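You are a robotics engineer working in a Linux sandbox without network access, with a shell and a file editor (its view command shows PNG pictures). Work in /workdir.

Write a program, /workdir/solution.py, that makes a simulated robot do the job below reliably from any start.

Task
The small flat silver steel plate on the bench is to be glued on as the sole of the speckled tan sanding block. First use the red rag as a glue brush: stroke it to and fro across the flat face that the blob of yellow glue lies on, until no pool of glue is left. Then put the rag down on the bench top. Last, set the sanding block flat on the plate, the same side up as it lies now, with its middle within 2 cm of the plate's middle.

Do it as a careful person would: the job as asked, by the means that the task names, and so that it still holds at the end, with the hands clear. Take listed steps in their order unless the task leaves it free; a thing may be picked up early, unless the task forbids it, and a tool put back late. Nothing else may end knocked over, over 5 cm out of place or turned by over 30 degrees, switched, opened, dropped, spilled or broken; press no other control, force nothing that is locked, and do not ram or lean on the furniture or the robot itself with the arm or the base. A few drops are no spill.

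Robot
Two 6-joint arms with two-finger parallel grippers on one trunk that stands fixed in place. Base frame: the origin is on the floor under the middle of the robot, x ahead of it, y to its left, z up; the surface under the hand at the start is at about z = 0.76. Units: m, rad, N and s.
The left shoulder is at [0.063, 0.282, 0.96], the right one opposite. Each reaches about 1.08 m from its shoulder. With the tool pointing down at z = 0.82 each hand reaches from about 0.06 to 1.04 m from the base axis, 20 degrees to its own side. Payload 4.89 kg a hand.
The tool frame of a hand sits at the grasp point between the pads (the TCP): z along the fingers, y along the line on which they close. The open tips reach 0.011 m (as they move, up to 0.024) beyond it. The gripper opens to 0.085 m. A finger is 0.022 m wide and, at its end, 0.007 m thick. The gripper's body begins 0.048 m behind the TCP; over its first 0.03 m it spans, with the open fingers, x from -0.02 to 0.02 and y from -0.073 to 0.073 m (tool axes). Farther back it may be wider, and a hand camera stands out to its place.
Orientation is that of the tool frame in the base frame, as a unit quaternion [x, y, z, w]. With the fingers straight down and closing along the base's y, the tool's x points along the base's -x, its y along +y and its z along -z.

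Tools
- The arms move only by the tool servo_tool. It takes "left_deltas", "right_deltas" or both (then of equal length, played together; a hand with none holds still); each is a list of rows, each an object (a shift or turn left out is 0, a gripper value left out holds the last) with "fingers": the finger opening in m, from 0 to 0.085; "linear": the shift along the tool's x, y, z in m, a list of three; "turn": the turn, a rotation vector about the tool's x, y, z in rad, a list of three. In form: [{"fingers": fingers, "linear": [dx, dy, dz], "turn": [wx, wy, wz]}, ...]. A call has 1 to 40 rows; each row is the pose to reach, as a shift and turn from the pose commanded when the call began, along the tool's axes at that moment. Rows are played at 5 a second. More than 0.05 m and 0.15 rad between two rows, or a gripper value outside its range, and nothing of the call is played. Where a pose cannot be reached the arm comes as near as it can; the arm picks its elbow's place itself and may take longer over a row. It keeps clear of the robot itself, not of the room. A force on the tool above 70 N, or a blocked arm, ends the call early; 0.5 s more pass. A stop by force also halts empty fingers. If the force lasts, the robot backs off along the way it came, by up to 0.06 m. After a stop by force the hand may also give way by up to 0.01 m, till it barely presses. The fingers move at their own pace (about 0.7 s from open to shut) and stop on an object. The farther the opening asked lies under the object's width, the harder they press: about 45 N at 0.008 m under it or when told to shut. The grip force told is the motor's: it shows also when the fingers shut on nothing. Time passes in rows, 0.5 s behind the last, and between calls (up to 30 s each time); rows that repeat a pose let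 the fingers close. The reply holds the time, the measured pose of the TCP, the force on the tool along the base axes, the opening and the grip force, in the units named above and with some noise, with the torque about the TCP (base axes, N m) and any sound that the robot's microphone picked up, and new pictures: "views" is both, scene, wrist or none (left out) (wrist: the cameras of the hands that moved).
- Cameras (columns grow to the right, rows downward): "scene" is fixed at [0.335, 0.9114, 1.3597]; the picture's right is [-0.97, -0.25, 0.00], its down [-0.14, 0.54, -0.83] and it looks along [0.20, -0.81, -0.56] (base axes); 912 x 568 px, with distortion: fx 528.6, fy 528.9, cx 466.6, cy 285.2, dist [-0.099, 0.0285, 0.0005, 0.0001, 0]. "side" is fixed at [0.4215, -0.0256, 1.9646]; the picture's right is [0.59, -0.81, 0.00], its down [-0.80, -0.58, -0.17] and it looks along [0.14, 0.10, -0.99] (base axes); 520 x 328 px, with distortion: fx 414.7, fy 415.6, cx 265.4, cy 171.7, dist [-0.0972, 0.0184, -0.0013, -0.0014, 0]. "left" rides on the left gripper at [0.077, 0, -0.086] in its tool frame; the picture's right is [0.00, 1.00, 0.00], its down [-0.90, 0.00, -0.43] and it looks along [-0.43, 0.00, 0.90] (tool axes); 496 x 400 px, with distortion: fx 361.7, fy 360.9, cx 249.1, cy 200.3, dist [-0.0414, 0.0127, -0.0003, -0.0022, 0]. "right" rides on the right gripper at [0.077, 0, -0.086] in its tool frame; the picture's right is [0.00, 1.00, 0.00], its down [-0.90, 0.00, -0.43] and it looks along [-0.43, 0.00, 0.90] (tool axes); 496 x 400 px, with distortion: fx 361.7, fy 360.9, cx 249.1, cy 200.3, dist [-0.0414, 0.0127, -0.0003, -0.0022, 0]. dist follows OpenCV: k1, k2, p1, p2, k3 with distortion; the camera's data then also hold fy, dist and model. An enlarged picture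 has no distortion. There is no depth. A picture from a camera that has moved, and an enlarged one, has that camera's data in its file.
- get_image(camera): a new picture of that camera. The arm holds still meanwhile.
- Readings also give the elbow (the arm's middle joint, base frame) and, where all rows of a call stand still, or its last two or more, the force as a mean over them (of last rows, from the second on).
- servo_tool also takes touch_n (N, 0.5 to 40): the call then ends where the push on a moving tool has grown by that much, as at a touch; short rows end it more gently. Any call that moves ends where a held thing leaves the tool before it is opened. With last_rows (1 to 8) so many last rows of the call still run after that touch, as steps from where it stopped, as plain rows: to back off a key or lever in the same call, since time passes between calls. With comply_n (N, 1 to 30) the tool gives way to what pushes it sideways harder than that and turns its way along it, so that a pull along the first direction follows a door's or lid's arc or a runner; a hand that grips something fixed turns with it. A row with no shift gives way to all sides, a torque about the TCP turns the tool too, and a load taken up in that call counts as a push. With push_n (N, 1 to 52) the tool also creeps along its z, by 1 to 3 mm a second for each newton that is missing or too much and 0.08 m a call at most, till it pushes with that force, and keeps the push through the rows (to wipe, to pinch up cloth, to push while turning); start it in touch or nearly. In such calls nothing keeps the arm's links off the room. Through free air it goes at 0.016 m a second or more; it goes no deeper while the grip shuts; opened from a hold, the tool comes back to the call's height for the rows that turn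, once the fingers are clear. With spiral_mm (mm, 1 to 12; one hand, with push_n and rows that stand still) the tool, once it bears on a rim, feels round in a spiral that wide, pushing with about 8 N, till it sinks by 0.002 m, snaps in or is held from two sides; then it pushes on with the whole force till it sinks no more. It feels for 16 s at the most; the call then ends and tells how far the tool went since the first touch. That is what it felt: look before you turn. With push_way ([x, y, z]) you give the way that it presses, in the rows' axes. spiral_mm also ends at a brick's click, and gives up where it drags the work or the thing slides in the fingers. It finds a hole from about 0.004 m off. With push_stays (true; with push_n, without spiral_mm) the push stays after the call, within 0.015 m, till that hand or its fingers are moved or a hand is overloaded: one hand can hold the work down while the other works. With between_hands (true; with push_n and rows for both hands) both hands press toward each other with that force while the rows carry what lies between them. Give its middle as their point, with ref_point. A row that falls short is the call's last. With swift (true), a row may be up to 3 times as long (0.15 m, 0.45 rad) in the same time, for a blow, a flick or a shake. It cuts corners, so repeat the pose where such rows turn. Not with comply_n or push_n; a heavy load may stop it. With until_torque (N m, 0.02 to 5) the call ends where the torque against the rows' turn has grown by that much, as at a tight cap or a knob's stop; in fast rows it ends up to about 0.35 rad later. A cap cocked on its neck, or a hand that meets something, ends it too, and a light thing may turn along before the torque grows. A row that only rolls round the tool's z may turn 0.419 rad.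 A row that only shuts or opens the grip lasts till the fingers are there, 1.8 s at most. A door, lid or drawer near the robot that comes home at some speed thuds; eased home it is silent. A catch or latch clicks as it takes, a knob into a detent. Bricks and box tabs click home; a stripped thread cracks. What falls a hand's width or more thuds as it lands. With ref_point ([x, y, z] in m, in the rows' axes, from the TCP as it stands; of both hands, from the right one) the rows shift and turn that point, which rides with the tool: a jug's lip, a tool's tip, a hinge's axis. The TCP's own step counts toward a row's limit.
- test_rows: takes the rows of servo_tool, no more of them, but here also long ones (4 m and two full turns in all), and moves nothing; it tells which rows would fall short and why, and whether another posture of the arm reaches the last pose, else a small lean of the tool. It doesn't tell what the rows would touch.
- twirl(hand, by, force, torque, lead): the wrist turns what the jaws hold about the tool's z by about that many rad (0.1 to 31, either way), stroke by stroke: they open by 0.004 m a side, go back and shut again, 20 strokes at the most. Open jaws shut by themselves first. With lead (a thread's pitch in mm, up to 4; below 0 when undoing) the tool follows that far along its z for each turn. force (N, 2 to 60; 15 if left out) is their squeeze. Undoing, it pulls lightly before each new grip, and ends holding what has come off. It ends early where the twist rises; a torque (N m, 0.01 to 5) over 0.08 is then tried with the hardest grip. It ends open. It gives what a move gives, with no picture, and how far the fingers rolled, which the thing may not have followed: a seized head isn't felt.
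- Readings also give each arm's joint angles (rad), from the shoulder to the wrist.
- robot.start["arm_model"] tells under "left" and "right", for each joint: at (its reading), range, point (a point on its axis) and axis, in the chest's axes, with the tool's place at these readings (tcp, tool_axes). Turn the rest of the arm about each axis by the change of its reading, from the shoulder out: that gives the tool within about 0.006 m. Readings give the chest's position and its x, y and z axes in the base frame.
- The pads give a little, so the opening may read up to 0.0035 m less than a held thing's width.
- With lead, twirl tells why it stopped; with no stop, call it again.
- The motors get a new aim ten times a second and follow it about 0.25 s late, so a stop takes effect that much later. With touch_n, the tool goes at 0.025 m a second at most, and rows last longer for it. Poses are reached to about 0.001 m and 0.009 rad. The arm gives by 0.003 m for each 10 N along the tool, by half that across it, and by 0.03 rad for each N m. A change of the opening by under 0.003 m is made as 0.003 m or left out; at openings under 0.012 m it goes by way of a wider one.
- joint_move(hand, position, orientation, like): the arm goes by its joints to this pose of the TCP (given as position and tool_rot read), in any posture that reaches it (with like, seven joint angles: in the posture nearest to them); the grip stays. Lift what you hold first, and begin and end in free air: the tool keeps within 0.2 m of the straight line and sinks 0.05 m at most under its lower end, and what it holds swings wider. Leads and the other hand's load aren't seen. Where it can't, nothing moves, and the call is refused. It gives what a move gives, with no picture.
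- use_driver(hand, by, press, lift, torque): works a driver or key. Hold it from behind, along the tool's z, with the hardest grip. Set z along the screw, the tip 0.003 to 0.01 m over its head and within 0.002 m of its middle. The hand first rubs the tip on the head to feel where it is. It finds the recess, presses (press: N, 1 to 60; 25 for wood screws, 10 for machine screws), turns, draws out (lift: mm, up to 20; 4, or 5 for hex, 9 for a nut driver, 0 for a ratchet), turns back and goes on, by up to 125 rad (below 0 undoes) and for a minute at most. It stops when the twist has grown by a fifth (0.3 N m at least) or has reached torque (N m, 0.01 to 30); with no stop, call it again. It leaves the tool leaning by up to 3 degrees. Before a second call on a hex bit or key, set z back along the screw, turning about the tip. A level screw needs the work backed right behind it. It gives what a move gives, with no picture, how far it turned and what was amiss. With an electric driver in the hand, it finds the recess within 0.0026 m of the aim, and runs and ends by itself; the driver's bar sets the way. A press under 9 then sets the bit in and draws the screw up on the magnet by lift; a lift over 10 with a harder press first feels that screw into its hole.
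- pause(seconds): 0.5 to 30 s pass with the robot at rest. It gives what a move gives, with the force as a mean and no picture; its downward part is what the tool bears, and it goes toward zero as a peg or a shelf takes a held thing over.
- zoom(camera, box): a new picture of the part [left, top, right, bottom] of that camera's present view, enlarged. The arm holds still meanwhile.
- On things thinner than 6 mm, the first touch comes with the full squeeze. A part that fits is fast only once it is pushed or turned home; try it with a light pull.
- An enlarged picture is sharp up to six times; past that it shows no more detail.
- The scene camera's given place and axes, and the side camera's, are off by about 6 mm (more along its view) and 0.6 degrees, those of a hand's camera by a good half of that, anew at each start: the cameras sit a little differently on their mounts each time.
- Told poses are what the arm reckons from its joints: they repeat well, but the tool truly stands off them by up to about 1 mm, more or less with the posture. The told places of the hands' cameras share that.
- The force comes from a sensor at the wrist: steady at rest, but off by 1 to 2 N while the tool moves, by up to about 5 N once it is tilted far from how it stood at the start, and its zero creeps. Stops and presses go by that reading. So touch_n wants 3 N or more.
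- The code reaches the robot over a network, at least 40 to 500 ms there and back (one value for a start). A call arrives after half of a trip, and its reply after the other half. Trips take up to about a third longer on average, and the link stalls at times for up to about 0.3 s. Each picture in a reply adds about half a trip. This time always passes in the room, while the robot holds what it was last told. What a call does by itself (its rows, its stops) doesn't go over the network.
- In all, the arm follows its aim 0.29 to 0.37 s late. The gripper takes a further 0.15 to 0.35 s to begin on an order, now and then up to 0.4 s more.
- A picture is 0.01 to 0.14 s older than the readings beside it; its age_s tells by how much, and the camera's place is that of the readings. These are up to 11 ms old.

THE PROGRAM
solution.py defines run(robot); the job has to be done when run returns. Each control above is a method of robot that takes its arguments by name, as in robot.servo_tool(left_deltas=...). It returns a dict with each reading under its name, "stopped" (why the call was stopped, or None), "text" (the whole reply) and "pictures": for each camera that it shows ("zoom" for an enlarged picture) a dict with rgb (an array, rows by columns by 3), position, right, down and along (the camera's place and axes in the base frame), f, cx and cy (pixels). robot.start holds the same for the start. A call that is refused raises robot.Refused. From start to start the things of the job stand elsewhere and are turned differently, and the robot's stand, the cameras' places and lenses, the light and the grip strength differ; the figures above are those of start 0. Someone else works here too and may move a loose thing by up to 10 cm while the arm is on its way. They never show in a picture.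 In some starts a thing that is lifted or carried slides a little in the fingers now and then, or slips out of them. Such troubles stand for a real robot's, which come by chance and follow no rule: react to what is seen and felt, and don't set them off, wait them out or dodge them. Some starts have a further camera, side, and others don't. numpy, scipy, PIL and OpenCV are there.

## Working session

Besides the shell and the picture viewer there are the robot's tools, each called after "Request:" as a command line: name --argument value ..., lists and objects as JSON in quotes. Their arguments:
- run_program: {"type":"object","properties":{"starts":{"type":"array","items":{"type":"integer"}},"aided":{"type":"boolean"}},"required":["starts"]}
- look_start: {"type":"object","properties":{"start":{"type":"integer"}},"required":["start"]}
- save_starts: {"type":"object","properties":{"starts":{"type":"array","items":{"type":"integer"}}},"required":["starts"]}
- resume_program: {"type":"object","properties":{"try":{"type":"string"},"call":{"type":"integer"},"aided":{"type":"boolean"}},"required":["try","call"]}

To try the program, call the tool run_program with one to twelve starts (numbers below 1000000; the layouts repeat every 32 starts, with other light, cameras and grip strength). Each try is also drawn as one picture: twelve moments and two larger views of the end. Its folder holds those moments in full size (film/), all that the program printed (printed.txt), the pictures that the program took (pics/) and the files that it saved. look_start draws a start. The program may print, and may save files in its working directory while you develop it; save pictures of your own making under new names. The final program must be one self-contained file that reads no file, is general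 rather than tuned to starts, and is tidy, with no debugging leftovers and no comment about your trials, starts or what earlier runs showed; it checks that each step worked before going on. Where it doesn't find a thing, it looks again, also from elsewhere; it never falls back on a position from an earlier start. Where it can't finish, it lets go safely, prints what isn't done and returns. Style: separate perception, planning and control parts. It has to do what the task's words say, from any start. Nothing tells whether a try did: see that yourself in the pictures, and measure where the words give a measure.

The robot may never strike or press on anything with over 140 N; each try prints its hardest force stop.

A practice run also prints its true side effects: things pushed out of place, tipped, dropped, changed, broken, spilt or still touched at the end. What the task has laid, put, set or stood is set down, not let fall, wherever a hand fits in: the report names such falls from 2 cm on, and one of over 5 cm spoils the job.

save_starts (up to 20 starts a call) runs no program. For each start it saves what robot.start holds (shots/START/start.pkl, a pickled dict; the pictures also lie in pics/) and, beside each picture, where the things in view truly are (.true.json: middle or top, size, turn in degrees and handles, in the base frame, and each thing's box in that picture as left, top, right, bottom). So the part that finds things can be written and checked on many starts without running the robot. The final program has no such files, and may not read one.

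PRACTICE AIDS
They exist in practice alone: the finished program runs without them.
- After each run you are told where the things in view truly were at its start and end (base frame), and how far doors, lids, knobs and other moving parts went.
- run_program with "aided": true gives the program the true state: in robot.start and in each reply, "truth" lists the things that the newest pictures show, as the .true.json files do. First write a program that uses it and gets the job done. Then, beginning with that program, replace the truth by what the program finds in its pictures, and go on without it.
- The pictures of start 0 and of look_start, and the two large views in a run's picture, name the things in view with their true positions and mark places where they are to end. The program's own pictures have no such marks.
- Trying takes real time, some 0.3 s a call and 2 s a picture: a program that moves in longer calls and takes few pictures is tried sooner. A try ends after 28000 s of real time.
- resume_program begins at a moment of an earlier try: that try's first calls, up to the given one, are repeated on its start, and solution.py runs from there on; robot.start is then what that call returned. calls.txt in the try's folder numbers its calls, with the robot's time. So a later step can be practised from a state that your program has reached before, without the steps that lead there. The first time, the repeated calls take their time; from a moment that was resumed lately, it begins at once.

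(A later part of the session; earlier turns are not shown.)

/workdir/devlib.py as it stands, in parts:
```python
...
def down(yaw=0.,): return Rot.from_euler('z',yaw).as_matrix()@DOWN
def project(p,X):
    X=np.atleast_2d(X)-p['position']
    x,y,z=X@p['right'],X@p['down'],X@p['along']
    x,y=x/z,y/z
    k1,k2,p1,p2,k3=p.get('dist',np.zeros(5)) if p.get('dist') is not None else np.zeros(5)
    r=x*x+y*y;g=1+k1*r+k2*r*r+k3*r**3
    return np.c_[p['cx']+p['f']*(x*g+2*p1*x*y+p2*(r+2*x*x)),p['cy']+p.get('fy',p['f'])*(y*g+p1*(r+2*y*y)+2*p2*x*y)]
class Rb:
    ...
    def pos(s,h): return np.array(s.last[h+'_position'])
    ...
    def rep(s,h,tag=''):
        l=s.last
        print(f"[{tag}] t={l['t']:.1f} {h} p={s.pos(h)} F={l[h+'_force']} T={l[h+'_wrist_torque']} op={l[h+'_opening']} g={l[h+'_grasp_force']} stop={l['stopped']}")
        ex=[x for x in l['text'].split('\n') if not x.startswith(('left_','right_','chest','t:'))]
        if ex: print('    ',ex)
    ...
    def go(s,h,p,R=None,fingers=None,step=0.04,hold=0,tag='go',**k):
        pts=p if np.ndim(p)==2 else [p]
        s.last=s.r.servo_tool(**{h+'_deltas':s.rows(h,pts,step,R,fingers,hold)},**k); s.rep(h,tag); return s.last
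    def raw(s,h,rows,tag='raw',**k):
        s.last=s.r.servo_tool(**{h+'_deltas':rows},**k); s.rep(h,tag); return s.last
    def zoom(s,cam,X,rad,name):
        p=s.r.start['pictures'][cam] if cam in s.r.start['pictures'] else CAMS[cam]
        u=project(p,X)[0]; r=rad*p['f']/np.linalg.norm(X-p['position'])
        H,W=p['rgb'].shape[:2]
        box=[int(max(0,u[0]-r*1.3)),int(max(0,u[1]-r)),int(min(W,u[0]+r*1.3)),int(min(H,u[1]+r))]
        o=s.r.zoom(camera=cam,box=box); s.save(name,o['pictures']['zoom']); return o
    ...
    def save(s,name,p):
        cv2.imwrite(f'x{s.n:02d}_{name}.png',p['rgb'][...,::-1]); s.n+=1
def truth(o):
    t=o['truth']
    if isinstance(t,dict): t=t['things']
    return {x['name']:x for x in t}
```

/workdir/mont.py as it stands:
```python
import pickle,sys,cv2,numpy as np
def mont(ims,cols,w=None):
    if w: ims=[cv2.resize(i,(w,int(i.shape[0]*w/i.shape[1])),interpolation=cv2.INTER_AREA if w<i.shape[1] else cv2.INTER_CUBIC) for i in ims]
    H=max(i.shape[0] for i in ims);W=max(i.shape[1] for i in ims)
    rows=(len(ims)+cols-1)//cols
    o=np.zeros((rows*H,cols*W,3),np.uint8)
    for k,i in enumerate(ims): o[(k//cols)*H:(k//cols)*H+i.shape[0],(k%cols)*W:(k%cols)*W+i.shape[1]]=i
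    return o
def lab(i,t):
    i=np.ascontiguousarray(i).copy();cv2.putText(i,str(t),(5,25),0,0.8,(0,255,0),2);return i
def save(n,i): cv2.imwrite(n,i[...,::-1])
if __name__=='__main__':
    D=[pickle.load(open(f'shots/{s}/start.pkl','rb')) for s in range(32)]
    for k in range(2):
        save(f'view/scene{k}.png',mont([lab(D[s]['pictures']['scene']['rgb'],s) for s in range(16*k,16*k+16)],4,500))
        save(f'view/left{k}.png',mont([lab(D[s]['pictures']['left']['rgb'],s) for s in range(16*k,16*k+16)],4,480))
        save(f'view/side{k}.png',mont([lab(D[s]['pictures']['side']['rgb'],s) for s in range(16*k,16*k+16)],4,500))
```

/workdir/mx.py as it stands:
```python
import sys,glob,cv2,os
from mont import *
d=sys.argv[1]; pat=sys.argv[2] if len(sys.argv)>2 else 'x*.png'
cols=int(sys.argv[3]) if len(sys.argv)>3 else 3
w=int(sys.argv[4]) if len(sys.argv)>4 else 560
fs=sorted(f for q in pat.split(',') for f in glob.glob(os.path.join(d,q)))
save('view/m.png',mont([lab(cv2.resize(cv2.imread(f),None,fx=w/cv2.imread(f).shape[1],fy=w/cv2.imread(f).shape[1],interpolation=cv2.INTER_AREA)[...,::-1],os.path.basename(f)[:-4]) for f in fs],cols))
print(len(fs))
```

Request:
run_program --starts '[8]' --aided true

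```text
start 8: the program ran to its end; ended at 45 s after 26 calls; force stops 0; side effects: rag is still touched; picture: runs/004_start8/film.png
truly, at the start (base frame, m): shop rag middle [0.613, -0.132, 0.763], its own corners [[0.515, -0.039, 0.763], [0.519, -0.225, 0.763], [0.705, -0.222, 0.765], [0.701, -0.037, 0.763]], 100% lying open; steel bench top top [0.835, 0.08, 0.76], turned -90.0 degrees; sanding block middle [0.681, 0.322, 0.775], turned -90.0 degrees; steel plate middle [0.63, 0.15, 0.764], turned -90.0 degrees; safety goggles middle [0.62, -0.25, 0.652], turned -90.0 degrees; flat bar middle [0.762, 0.3, 0.765], turned -89.0 degrees; right bench drawer middle [0.628, -0.17, 0.644], slid to 0.0 (shut 0.0, open 0.33); cross-peen hammer middle [0.806, -0.158, 0.776], turned -93.0 degrees; tape measure middle [0.58, -0.03, 0.652], turned -90.0 degrees; square bar middle [0.815, 0.31, 0.767], turned -91.0 degrees; wire brush middle [0.905, -0.17, 0.78], turned -88.0 degrees
truly, at the end (base frame, m): shop rag middle [0.613, -0.135, 0.864], its own corners [[0.554, -0.147, 0.814], [0.59, -0.172, 0.81], [0.674, -0.141, 0.808], [0.654, -0.098, 0.812]], 26% lying open; steel bench top top [0.835, 0.08, 0.76], turned -90.0 degrees; sanding block middle [0.681, 0.322, 0.775], turned -90.0 degrees; steel plate middle [0.63, 0.15, 0.764], turned -90.0 degrees; flat bar middle [0.762, 0.3, 0.765], turned -89.0 degrees; cross-peen hammer middle [0.806, -0.158, 0.776], turned -93.0 degrees; square bar middle [0.815, 0.31, 0.767], turned -91.0 degrees; right bench drawer middle [0.628, -0.17, 0.644], slid to 0.0 (shut 0.0, open 0.33); tape measure middle [0.58, -0.03, 0.652], turned -90.0 degrees; safety goggles middle [0.62, -0.25, 0.652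], turned -90.0 degrees; spring steel strip middle [0.872, 0.29, 0.764], turned -90.0 degrees; wire brush middle [0.905, -0.17, 0.78], turned -88.0 degrees; wrench jaw middle [0.988, 0.132, 0.777], slid to -0.0 (shut -0.012, open 0.03); pipe wrench middle [0.978, 0.315, 0.773], turned -90.0 degrees; hand file middle [0.965, -0.178, 0.769], turned -91.0 degrees; wrench nut middle [1.003, 0.185, 0.777], turned to -0.0 degrees (shut -1080.0, open 2700.0)
truly, parts that move: right bench drawer slides from 0 (shut) to 330 (open) mm: 0 at the start, 0 to 0 on the way, 0 at the end; left bench drawer slides from 0 (shut) to 330 (open) mm: 0 at the start, 0 to 0 on the way, 0 at the end; wrench jaw slides from -12 (shut) to 30 (open) mm: -0 at the start, -0 to -0 on the way, -0 at the end; wrench nut turns from -1080 (shut) to 2700 (open) degrees: -0 at the start, -0 to -0 on the way, -0 at the end
les': [[0.764, 0.149, 0.765]]}, 'cross-peen hammer': {'name': 'cross-peen hammer', 'centre': [0.806, -0.158, 0.776], 'size': [0.316, 0.111, 0.038], 'yaw': -93.0, 'tilt': 1, 'foot_top_z': [0.754, 0.799], 'handles': [[0.799, -0.22, 0.775]]}, 'square bar': {'name': 'square bar', 'centre': [0.815, 0.31, 0.767], 'size': [0.42, 0.014, 0.014], 'yaw': -91.0, 'tilt': 0, 'foot_top_z': [0.76, 0.774], 'handles': [[0.813, 0.159, 0.767]]}, 'tape measure': {'name': 'tape measure', 'centre': [0.58, -0.03, 0.652], 'size': [0.072, 0.032, 0.067], 'yaw': -90.0, 'tilt': 1, 'foot_top_z': [0.619, 0.686]}, 'spring steel strip': {'name': 'spring steel strip', 'centre': [0.872, 0.29, 0.764], 'size': [0.4, 0.04, 0.008], 'yaw': -90.0, 'tilt': 0, 'foot_top_z': [0.76, 0.768], 'handles': [[0.873, 0.146, 0.764]]}, 'steel lid': {'name': 'steel lid', 'centre': [0.555, 0.825, 1.113], 'size': [0.128, 0.128, 0.027],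 'yaw': -90.0, 'tilt': 0, 'foot_top_z': [1.1, 1.127], 'handles': [[0.555, 0.825, 1.122]]}, 'wrench jaw': {'name': 'wrench jaw', 'centre': [0.988, 0.132, 0.777], 'moves': 'slides', 'axis': [0.0, -1.0, 0.02], 'now': -0.0, 'shut_open': [-0.012, 0.03]}, 'pipe wrench': {'name': 'pipe wrench', 'centre': [0.978, 0.315, 0.773], 'size': [0.37, 0.083, 0.03], 'yaw': -90.0, 'tilt': 5, 'foot_top_z': [0.752, 0.794], 'handles': [[0.963, 0.19, 0.774]]}, 'oil quench can': {'name': 'oil quench can', 'centre': [0.555, 0.825, 0.93], 'size': [0.12, 0.12, 0.34], 'yaw': -80.0, 'tilt': 0, 'foot_top_z': [0.76, 1.1]}, 'right bench drawer': {'name': 'right bench drawer', 'centre': [0.628, -0.17, 0.644], 'handles': [[0.454, -0.17, 0.66]], 'moves': 'slides', 'axis': [-1.0, 0.0, 0.0], 'now': 0.0, 'shut_open': [0.0, 0.33]}, 'wrench nut': {'name': 'wrench nut', 'centre': [1.003, 0.185, 0.777], 'handles': [[1.003, 0.185, 0.777]], 'moves': 'turns', 'axis': [0.0, -1.0, 0.02], 'pivot': [1.003, 0.185, 0.777], 'now': -0.0, 'shut_open': [-1080.0, 2700.0]}, 'left bench drawer': {'name': 'left bench drawer', 'centre': [0.628, 0.61, 0.644], 'handles': [[0.454, 0.61, 0.66]], 'moves': 'slides', 'axis': [-1.0, 0.0, 0.0], 'now': 0.0, 'shut_open': [0.0, 0.33]}}
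[back] t=41.7 right p=[ 0.6125 -0.1322  0.9208] F=[0.5, -0.3, -0.5] T=[0.02, 0.06, -0.02] op=0.0053 g=27.5 stop=None
     ["right joints allow a turn about the tool's z of: [2.793, -3.316]"]
[go] t=44.3 left p=[0.6299 0.1499 0.8999] F=[0.0, 0.7, 0.0] T=[-0.08, 0.02, -0.01] op=0.0851 g=0.2 stop=None
     ["left joints allow a turn about the tool's z of: [3.142, -2.793]"]
```

```bash
cd /workdir; python3 mx.py $(ls -d runs/* | tail -1) 'x*.png' 4 480
```

```text
11
```

View /workdir/view/m.png

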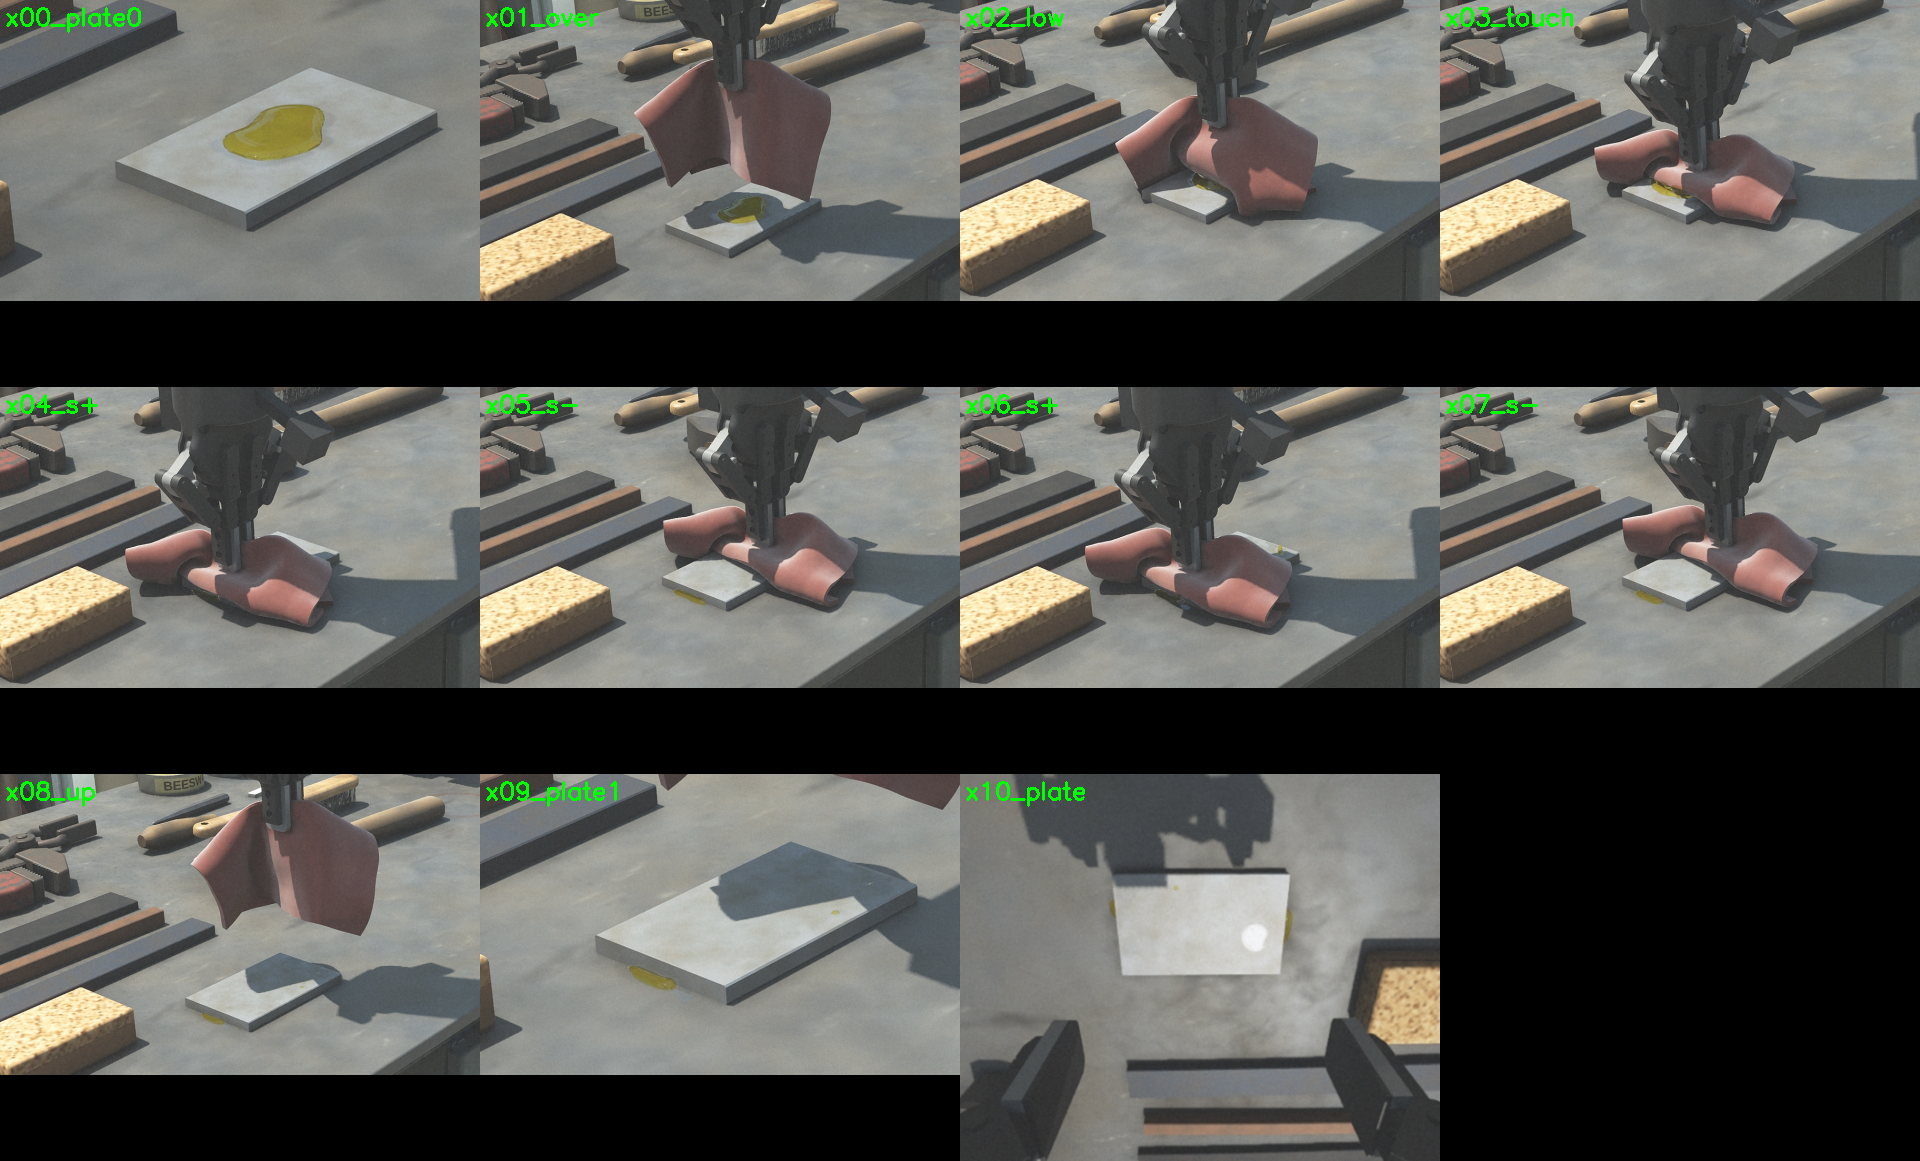

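```bash
cd /workdir; grep '^\[' runs/004_start8/printed.txt | cut -c1-170; cat runs/004_start8/calls.txt; sed -i "s/'chest','t:'/'chest','t:','stopped in','left joints allow','right joints allow'/" devlib.py; python3 -c "
import cv2
a=cv2.imread('runs/004_start8/x10_plate.png')[70:240,130:370];b=cv2.imread('runs/004_start8/x09_plate1.png')
a=cv2.resize(a,None,fx=4,fy=4,interpolation=cv2.INTER_CUBIC)
from mont import *
cv2.imwrite('view/m.png',mont([a,b],2))"
```

```text
[go] t=2.4 left p=[0.5495 0.4505 1.0503] F=[-0.1, -0.4, 0.0] T=[0.06, -0.04, -0.01] op=0.0851 g=0.0 stop=None
[go] t=5.3 right p=[ 0.6132 -0.1315  0.7997] F=[0.2, -0.1, -0.4] T=[0.01, 0.02, -0.02] op=0.0605 g=0.1 stop=None
[touch] t=7.4 right p=[ 0.6139 -0.1317  0.7825] F=[-0.3, -0.5, 2.6] T=[0.06, 0.03, 0.01] op=0.0605 g=0.3 stop=stopped in row 7 (right hand): the force on the tool changed
[pinch] t=12.4 right p=[ 0.6139 -0.132   0.7875] F=[-0.9, -1.9, 9.2] T=[0.0, -0.08, 0.01] op=0.0059 g=29.2 stop=None
[lift] t=14.6 right p=[ 0.6129 -0.1327  0.9159] F=[0.1, 0.0, -0.8] T=[0.0, 0.01, -0.02] op=0.0053 g=27.3 stop=None
[over] t=18.4 right p=[0.6308 0.1505 0.9001] F=[0.0, -0.4, -0.2] T=[0.07, 0.01, -0.01] op=0.0053 g=27.3 stop=None
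[low] t=21.0 right p=[0.6295 0.1491 0.8405] F=[0.0, -0.3, -0.2] T=[0.05, 0.0, 0.01] op=0.0053 g=27.6 stop=None
[touch] t=24.6 right p=[0.631  0.1497 0.8041] F=[0.3, -0.1, 2.2] T=[0.0, -0.01, 0.02] op=0.0053 g=27.0 stop=stopped in row 12 (right hand): the force on the tool changed 
[stroke] t=26.5 right p=[0.6298 0.1801 0.8034] F=[0.2, -1.7, 2.5] T=[0.13, -0.03, 0.01] op=0.0053 g=27.2 stop=None
[stroke] t=29.1 right p=[0.6288 0.1207 0.8034] F=[0.1, 0.4, 2.8] T=[0.09, -0.01, 0.0] op=0.0053 g=26.6 stop=None
[stroke] t=31.6 right p=[0.6307 0.1792 0.8032] F=[0.0, -1.4, 2.8] T=[0.08, 0.03, -0.01] op=0.0053 g=27.1 stop=None
[stroke] t=33.9 right p=[0.6305 0.1212 0.803 ] F=[0.0, 0.4, 3.6] T=[0.12, 0.02, 0.0] op=0.0053 g=27.0 stop=None
[lift] t=37.5 right p=[0.6294 0.1195 0.9187] F=[0.1, -0.3, -0.6] T=[0.03, 0.03, -0.01] op=0.0053 g=26.5 stop=None
[back] t=41.7 right p=[ 0.6125 -0.1322  0.9208] F=[0.5, -0.3, -0.5] T=[0.02, 0.06, -0.02] op=0.0053 g=27.5 stop=None
[go] t=44.3 left p=[0.6299 0.1499 0.8999] F=[0.0, 0.7, 0.0] T=[-0.08, 0.02, -0.01] op=0.0851 g=0.2 stop=None
1 2.4 s servo_tool
2 2.6 s zoom
3 5.3 s servo_tool
4 7.4 s servo_tool
5 12.4 s servo_tool
6 14.6 s servo_tool
7 18.4 s servo_tool
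8 18.6 s zoom
9 21.0 s servo_tool
10 21.2 s zoom
11 24.6 s servo_tool
12 24.8 s zoom
13 26.5 s servo_tool
14 26.8 s zoom
15 29.1 s servo_tool
16 29.4 s zoom
17 31.6 s servo_tool
18 31.8 s zoom
19 33.9 s servo_tool
20 34.1 s zoom
21 37.5 s servo_tool
22 37.7 s zoom
23 38.1 s zoom
24 41.7 s servo_tool
25 44.3 s servo_tool
26 44.5 s get_image
```

View /workdir/view/m.png

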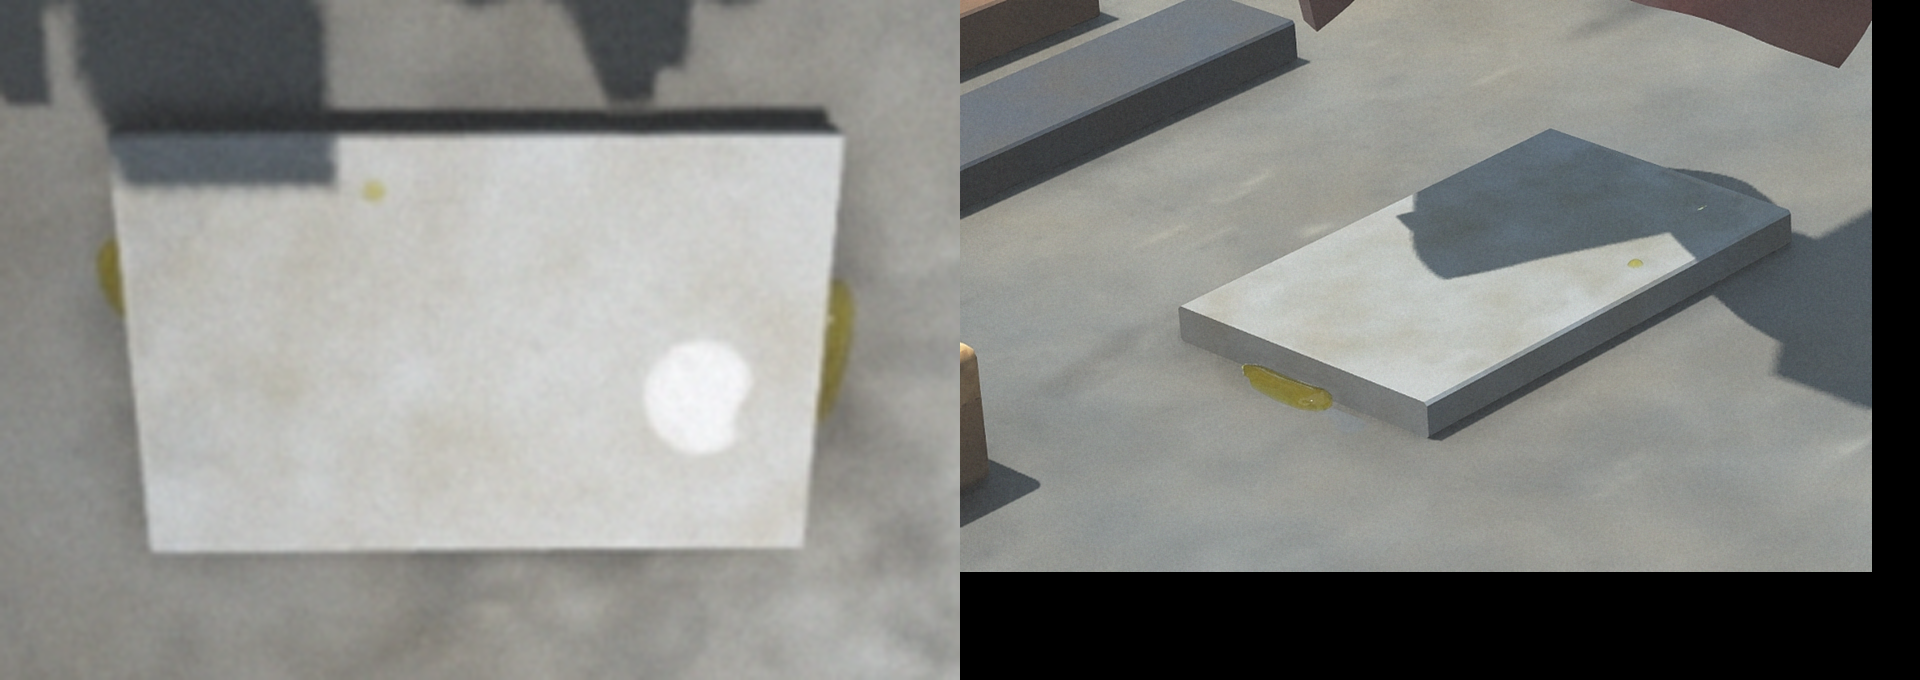

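```bash
cd /workdir; cat >> devlib.py <<'E'
CAMS={}
def init(robot):
    b=Rb(robot)
    if 'scene' not in robot.start.get('pictures',{}):
        o=robot.get_image(camera='scene'); CAMS['scene']=o['pictures']['scene']
    else: o=robot.start
    return b,truth(o)
E
sed -i "s/if cam in s.r.start\['pictures'\]/if cam in s.r.start.get('pictures',{})/" devlib.py
cat > exp.py <<'E'
def run(robot):
    b,T=init(robot)
    pl=np.array([0.63,0.15,0.764])
    def lower():
        b.go('right',[pl[0],pl[1],0.83],down(),step=0.015,tag='low')
        b.go('right',[pl[0],pl[1],0.78],down(),step=0.004,touch_n=3,tag='touch')
    def lift(n):
        b.go('right',[[pl[0],pl[1],0.89],[pl[0],pl[1]-0.05,0.91]],down(),step=0.02,tag='lift')
        b.zoom('scene',pl,0.06,n)
        b.go('right',[pl[0],pl[1],0.89],down(),step=0.02,hold=2,tag='over')
    lower(); lift('dab')
    for a in (0.006,0.012,0.02):
        lower(); z=b.pos('right')[2]
        b.go('right',[[pl[0],pl[1]+a,z],[pl[0],pl[1]-a,z]]*2+[[pl[0],pl[1],z]],step=0.006,push_n=3,tag='stroke')
        b.zoom('scene',pl+[0,0,.02],0.09,'on')
        lift(f'a{a}')
E
cat devlib.py exp.py > solution.py
```

```text
(no output)
```

Request:
resume_program --try "004_start8" --call 7 --aided true

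```text
start 8: the program ran to its end; ended at 70 s after 27 calls; force stops 0; side effects: rag is still touched; picture: runs/005_start8/film.png
truly, at the start (base frame, m): shop rag middle [0.613, -0.132, 0.763], its own corners [[0.515, -0.039, 0.763], [0.519, -0.225, 0.763], [0.705, -0.222, 0.765], [0.701, -0.037, 0.763]], 100% lying open; steel bench top top [0.835, 0.08, 0.76], turned -90.0 degrees; sanding block middle [0.681, 0.322, 0.775], turned -90.0 degrees; steel plate middle [0.63, 0.15, 0.764], turned -90.0 degrees; safety goggles middle [0.62, -0.25, 0.652], turned -90.0 degrees; flat bar middle [0.762, 0.3, 0.765], turned -89.0 degrees; right bench drawer middle [0.628, -0.17, 0.644], slid to 0.0 (shut 0.0, open 0.33); cross-peen hammer middle [0.806, -0.158, 0.776], turned -93.0 degrees; tape measure middle [0.58, -0.03, 0.652], turned -90.0 degrees; square bar middle [0.815, 0.31, 0.767], turned -91.0 degrees; wire brush middle [0.905, -0.17, 0.78], turned -88.0 degrees
truly, at the end (base frame, m): shop rag middle [0.631, 0.147, 0.833], its own corners [[0.571, 0.136, 0.783], [0.614, 0.117, 0.781], [0.691, 0.14, 0.778], [0.669, 0.181, 0.779]], 25% lying open; steel bench top top [0.835, 0.08, 0.76], turned -90.0 degrees; sanding block middle [0.681, 0.322, 0.775], turned -90.0 degrees; steel plate middle [0.63, 0.15, 0.764], turned -90.0 degrees; flat bar middle [0.762, 0.3, 0.765], turned -89.0 degrees; square bar middle [0.815, 0.31, 0.767], turned -91.0 degrees; cross-peen hammer middle [0.806, -0.158, 0.776], turned -93.0 degrees; tape measure middle [0.58, -0.03, 0.652], turned -90.0 degrees; spring steel strip middle [0.872, 0.29, 0.764], turned -90.0 degrees; wrench jaw middle [0.988, 0.132, 0.777], slid to -0.0 (shut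 -0.012, open 0.03); pipe wrench middle [0.978, 0.315, 0.773], turned -90.0 degrees; steel lid middle [0.555, 0.825, 1.113], turned -90.0 degrees; wrench nut middle [1.003, 0.185, 0.777], turned to -0.0 degrees (shut -1080.0, open 2700.0); oil quench can middle [0.555, 0.825, 0.93], turned -80.0 degrees; right bench drawer middle [0.628, -0.17, 0.644], slid to 0.0 (shut 0.0, open 0.33); left bench drawer middle [0.628, 0.61, 0.644], slid to 0.0 (shut 0.0, open 0.33)
truly, parts that move: right bench drawer slides from 0 (shut) to 330 (open) mm: 0 at the start, 0 to 0 on the way, 0 at the end; left bench drawer slides from 0 (shut) to 330 (open) mm: 0 at the start, 0 to 0 on the way, 0 at the end; wrench jaw slides from -12 (shut) to 30 (open) mm: -0 at the start, -0 to -0 on the way, -0 at the end; wrench nut turns from -1080 (shut) to 2700 (open) degrees: -0 at the start, -0 to -0 on the way, -0 at the end
 by as much as was asked; the commanded pose now lies on the row's line, as far along as the tool got
[lift] t=25.6 right p=[0.6292 0.0999 0.9094] F=[0.1, 0.1, -0.6] T=[-0.04, 0.02, 0.01] op=0.0053 g=27.2 stop=None
[over] t=27.8 right p=[0.6299 0.1503 0.889 ] F=[0.0, -1.1, -0.5] T=[0.15, -0.01, 0.01] op=0.0053 g=27.0 stop=None
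[low] t=29.4 right p=[0.6294 0.1501 0.83  ] F=[-0.2, -0.6, -0.2] T=[0.09, -0.03, -0.02] op=0.0053 g=27.4 stop=None
[touch] t=32.0 right p=[0.6301 0.1504 0.8043] F=[-0.2, 0.0, 1.5] T=[0.05, -0.03, 0.0] op=0.0053 g=27.0 stop=stopped in row 9 (right hand): the force on the tool changed by as much as was asked; the commanded pose now lies on the row's line, as far along as the tool got
[stroke] t=35.2 right p=[0.6296 0.1492 0.8031] F=[0.4, -1.1, 2.6] T=[0.02, 0.05, -0.01] op=0.0053 g=27.1 stop=None
[lift] t=38.0 right p=[0.6299 0.0995 0.9081] F=[0.1, 0.3, -0.5] T=[-0.02, 0.02, 0.0] op=0.0053 g=27.2 stop=None
[over] t=40.2 right p=[0.6296 0.1503 0.8901] F=[-0.1, -0.8, -0.1] T=[0.1, -0.02, 0.0] op=0.0053 g=27.8 stop=None
[low] t=42.0 right p=[0.6299 0.1503 0.8303] F=[-0.2, -0.6, 0.0] T=[0.1, -0.02, 0.0] op=0.0053 g=26.8 stop=None
[touch] t=44.6 right p=[0.6302 0.1503 0.8048] F=[0.3, -0.5, 1.8] T=[0.1, 0.0, 0.0] op=0.0053 g=27.3 stop=stopped in row 9 (right hand): the force on the tool changed by as much as was asked; the commanded pose now lies on the row's line, as far along as the tool got
[stroke] t=49.4 right p=[0.6303 0.1495 0.8034] F=[-0.1, -2.0, 3.3] T=[0.14, -0.01, 0.0] op=0.0053 g=26.4 stop=None
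[lift] t=52.2 right p=[0.6299 0.1004 0.9093] F=[0.1, 0.1, -0.4] T=[-0.02, 0.04, -0.01] op=0.0053 g=27.4 stop=None
[over] t=54.4 right p=[0.6304 0.1502 0.8894] F=[0.1, -1.0, -0.1] T=[0.15, 0.01, 0.0] op=0.0053 g=26.8 stop=None
[low] t=56.0 right p=[0.6299 0.1494 0.8307] F=[0.3, 0.0, -0.1] T=[-0.02, 0.05, 0.0] op=0.0053 g=26.5 stop=None
[touch] t=58.6 right p=[0.6302 0.1493 0.8046] F=[-0.3, -0.8, 2.2] T=[0.12, -0.01, 0.01] op=0.0053 g=27.0 stop=stopped in row 9 (right hand): the force on the tool changed by as much as was asked; the commanded pose now lies on the row's line, as far along as the tool got
[stroke] t=65.2 right p=[0.6298 0.1502 0.8036] F=[-0.1, -1.8, 3.4] T=[0.12, -0.02, -0.03] op=0.0053 g=27.0 stop=None
[lift] t=68.1 right p=[0.6299 0.0994 0.909 ] F=[0.1, -0.3, -0.6] T=[0.04, -0.01, 0.01] op=0.0053 g=27.5 stop=None
[over] t=70.3 right p=[0.6296 0.1506 0.8905] F=[-0.2, -0.9, -0.8] T=[0.1, -0.04, 0.0] op=0.0053 g=27.1 stop=None
```

```bash
cd /workdir; python3 mx.py $(ls -d runs/* | tail -1) 'x*.png' 4 480
```

```text
7
```

View /workdir/view/m.png

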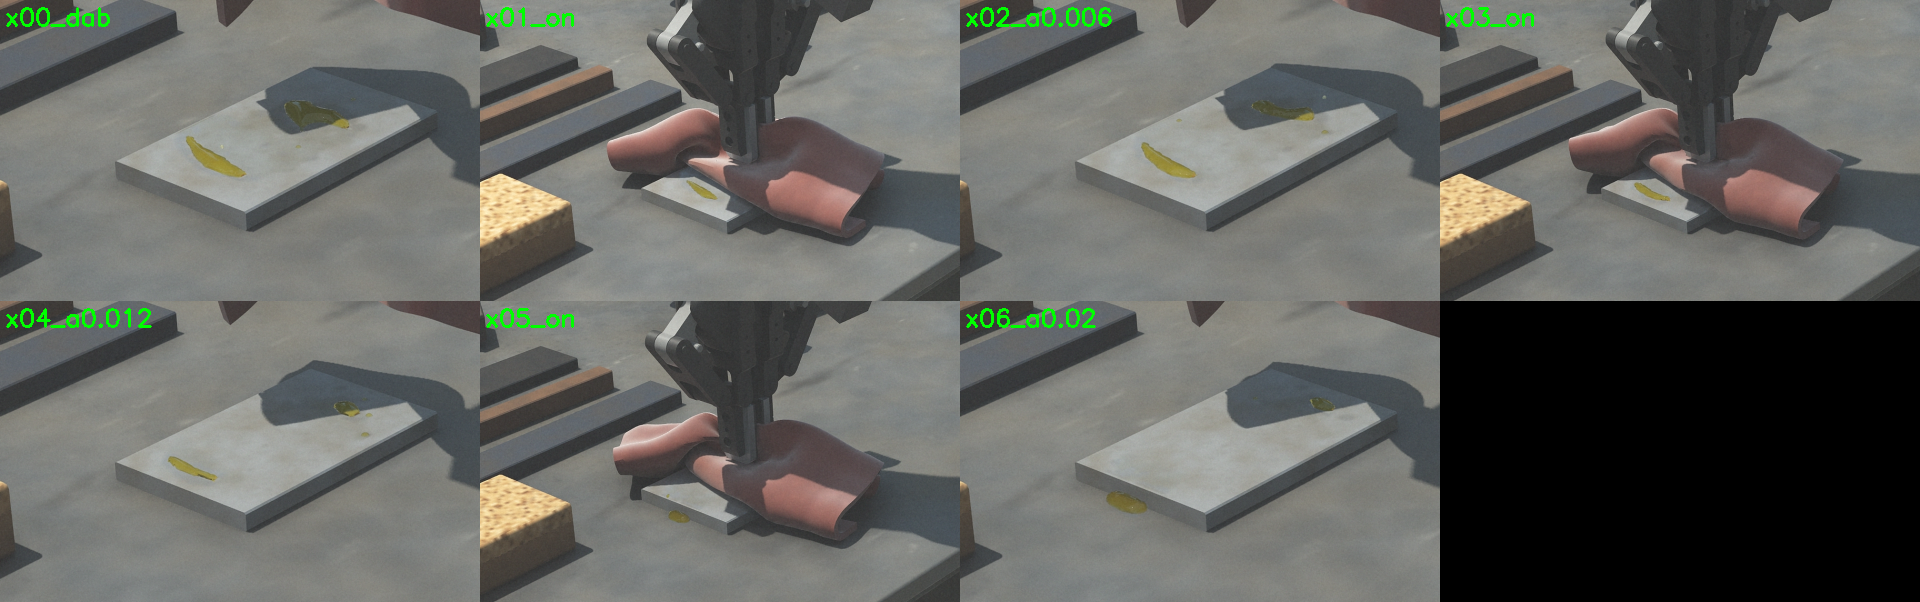

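```bash
cd /workdir; cat >> devlib.py <<'E'
def topview(p,c,yaw,half,z,res=0.0005):
    u=np.arange(-half[0],half[0],res)+res/2; v=np.arange(-half[1],half[1],res)+res/2
    U,V=np.meshgrid(u,-v); cs,sn=np.cos(yaw),np.sin(yaw)
    X=np.c_[(c[0]+cs*U-sn*V).ravel(),(c[1]+sn*U+cs*V).ravel(),np.full(U.size,z)]
    m=project(p,X).astype(np.float32).reshape(*U.shape,2)
    return cv2.remap(p['rgb'],m[...,0],m[...,1],cv2.INTER_LINEAR)
def watch(b,pl,yaw,name,cam='left'):
    o=b.r.get_image(camera=cam) if cam not in CAMS else None
    if o: CAMS[cam]=o['pictures'][cam]
    p=CAMS[cam]; u=project(p,pl)[0]; r=0.09*p['f']/np.linalg.norm(pl-p['position'])
    H,W=p['rgb'].shape[:2]
    o=b.r.zoom(camera=cam,box=[int(max(0,u[0]-r)),int(max(0,u[1]-r)),int(min(W,u[0]+r)),int(min(H,u[1]+r))])
    b.save(name,{'rgb':topview(o['pictures']['zoom'],pl,yaw,(0.08,0.055),0.768,0.0004)})
def observer(b,pl):
    b.go('left',[pl[0]+0.03,pl[1]+0.27,1.05],Rot.from_euler('x',-0.5).as_matrix()@down(),hold=2)
E
python3 - <<'E'
import pickle
print({s:pickle.load(open(f'/workdir/shots/{s}/start.pkl','rb'))['left_position'][0] for s in (0,1,2,7,10,23)})
E
cat > exp.py <<'E'
def run(robot):
    b,T=init(robot)
    var=min({0.6729:0,0.5617:1,0.6059:2,0.5558:3}.items(),key=lambda k:abs(k[0]-robot.start['left_position'][0]))[1]
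    rag=np.array(T['shop rag']['centre']); pl=np.array(T['steel plate']['centre'])
    observer(b,pl)
    watch(b,pl,np.pi/2,f'v{var}start')
    b.go('right',[rag[0],rag[1],0.80],down(),fingers=0.06,hold=2)
    b.go('right',[rag[0],rag[1],0.76],down(),step=0.004,touch_n=4,tag='touch')
    b.raw('right',[{}]*1+[{'fingers':0.0}]*5,push_n=8,tag='pinch')
    b.go('right',[[rag[0],rag[1],0.90],[pl[0],pl[1]-0.12,0.90]],down(),step=0.03,tag='lift')
    P=lambda y,z:[pl[0],pl[1]+y,z]
    def lower(y,step=0.015):
        b.go('right',[P(y,0.89),P(y,0.89),P(y,0.82)],down(),step=step,tag='low')
        b.go('right',P(y,0.78),down(),step=min(step,0.004),touch_n=3,tag='touch')
        return b.pos('right')[2]
    def lift(n):
        y=b.pos('right')[1]-pl[1]
        b.go('right',[P(y,0.89),P(-0.11,0.90)],down(),step=0.03,tag='lift')
        watch(b,pl,np.pi/2,n)
    if var==0:
        for z in (0.85,0.835,0.82):
            b.go('right',[P(0,0.89),P(0,0.89),P(0,z)],down(),step=0.015,tag='low')
            b.go('right',[P(.015,z),P(-.015,z),P(.015,z),P(-.015,z),P(0,z)],down(),step=0.008,tag='brush')
            lift(f'z{z}')
    if var in (1,3):
        st=0.003 if var==1 else 0.025
        for y in (-0.05,0.05,-0.05):
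            z=lower(y)
            b.go('right',P(-y*0.1,z),down(),step=st,push_n=3,tag='stroke')
            lift(f'from{y}')
    if var==2:
        b.go('right',[P(0,0.89),P(0,0.89),P(0,0.865)],down(),step=0.02,tag='low')
        b.go('right',P(0,0.81),down(),step=0.0015,tag='low')
        b.go('right',P(0,0.78),down(),step=0.002,touch_n=3,tag='touch')
        lift('slow')
        for y in (-0.03,0.03):
            lower(y); lift(f'dab{y}')
E
cat devlib.py exp.py > solution.py
```

```text
{0: 0.6729, 1: 0.5617, 2: 0.6059, 7: 0.5558, 10: 0.4783, 23: 0.5625}
```

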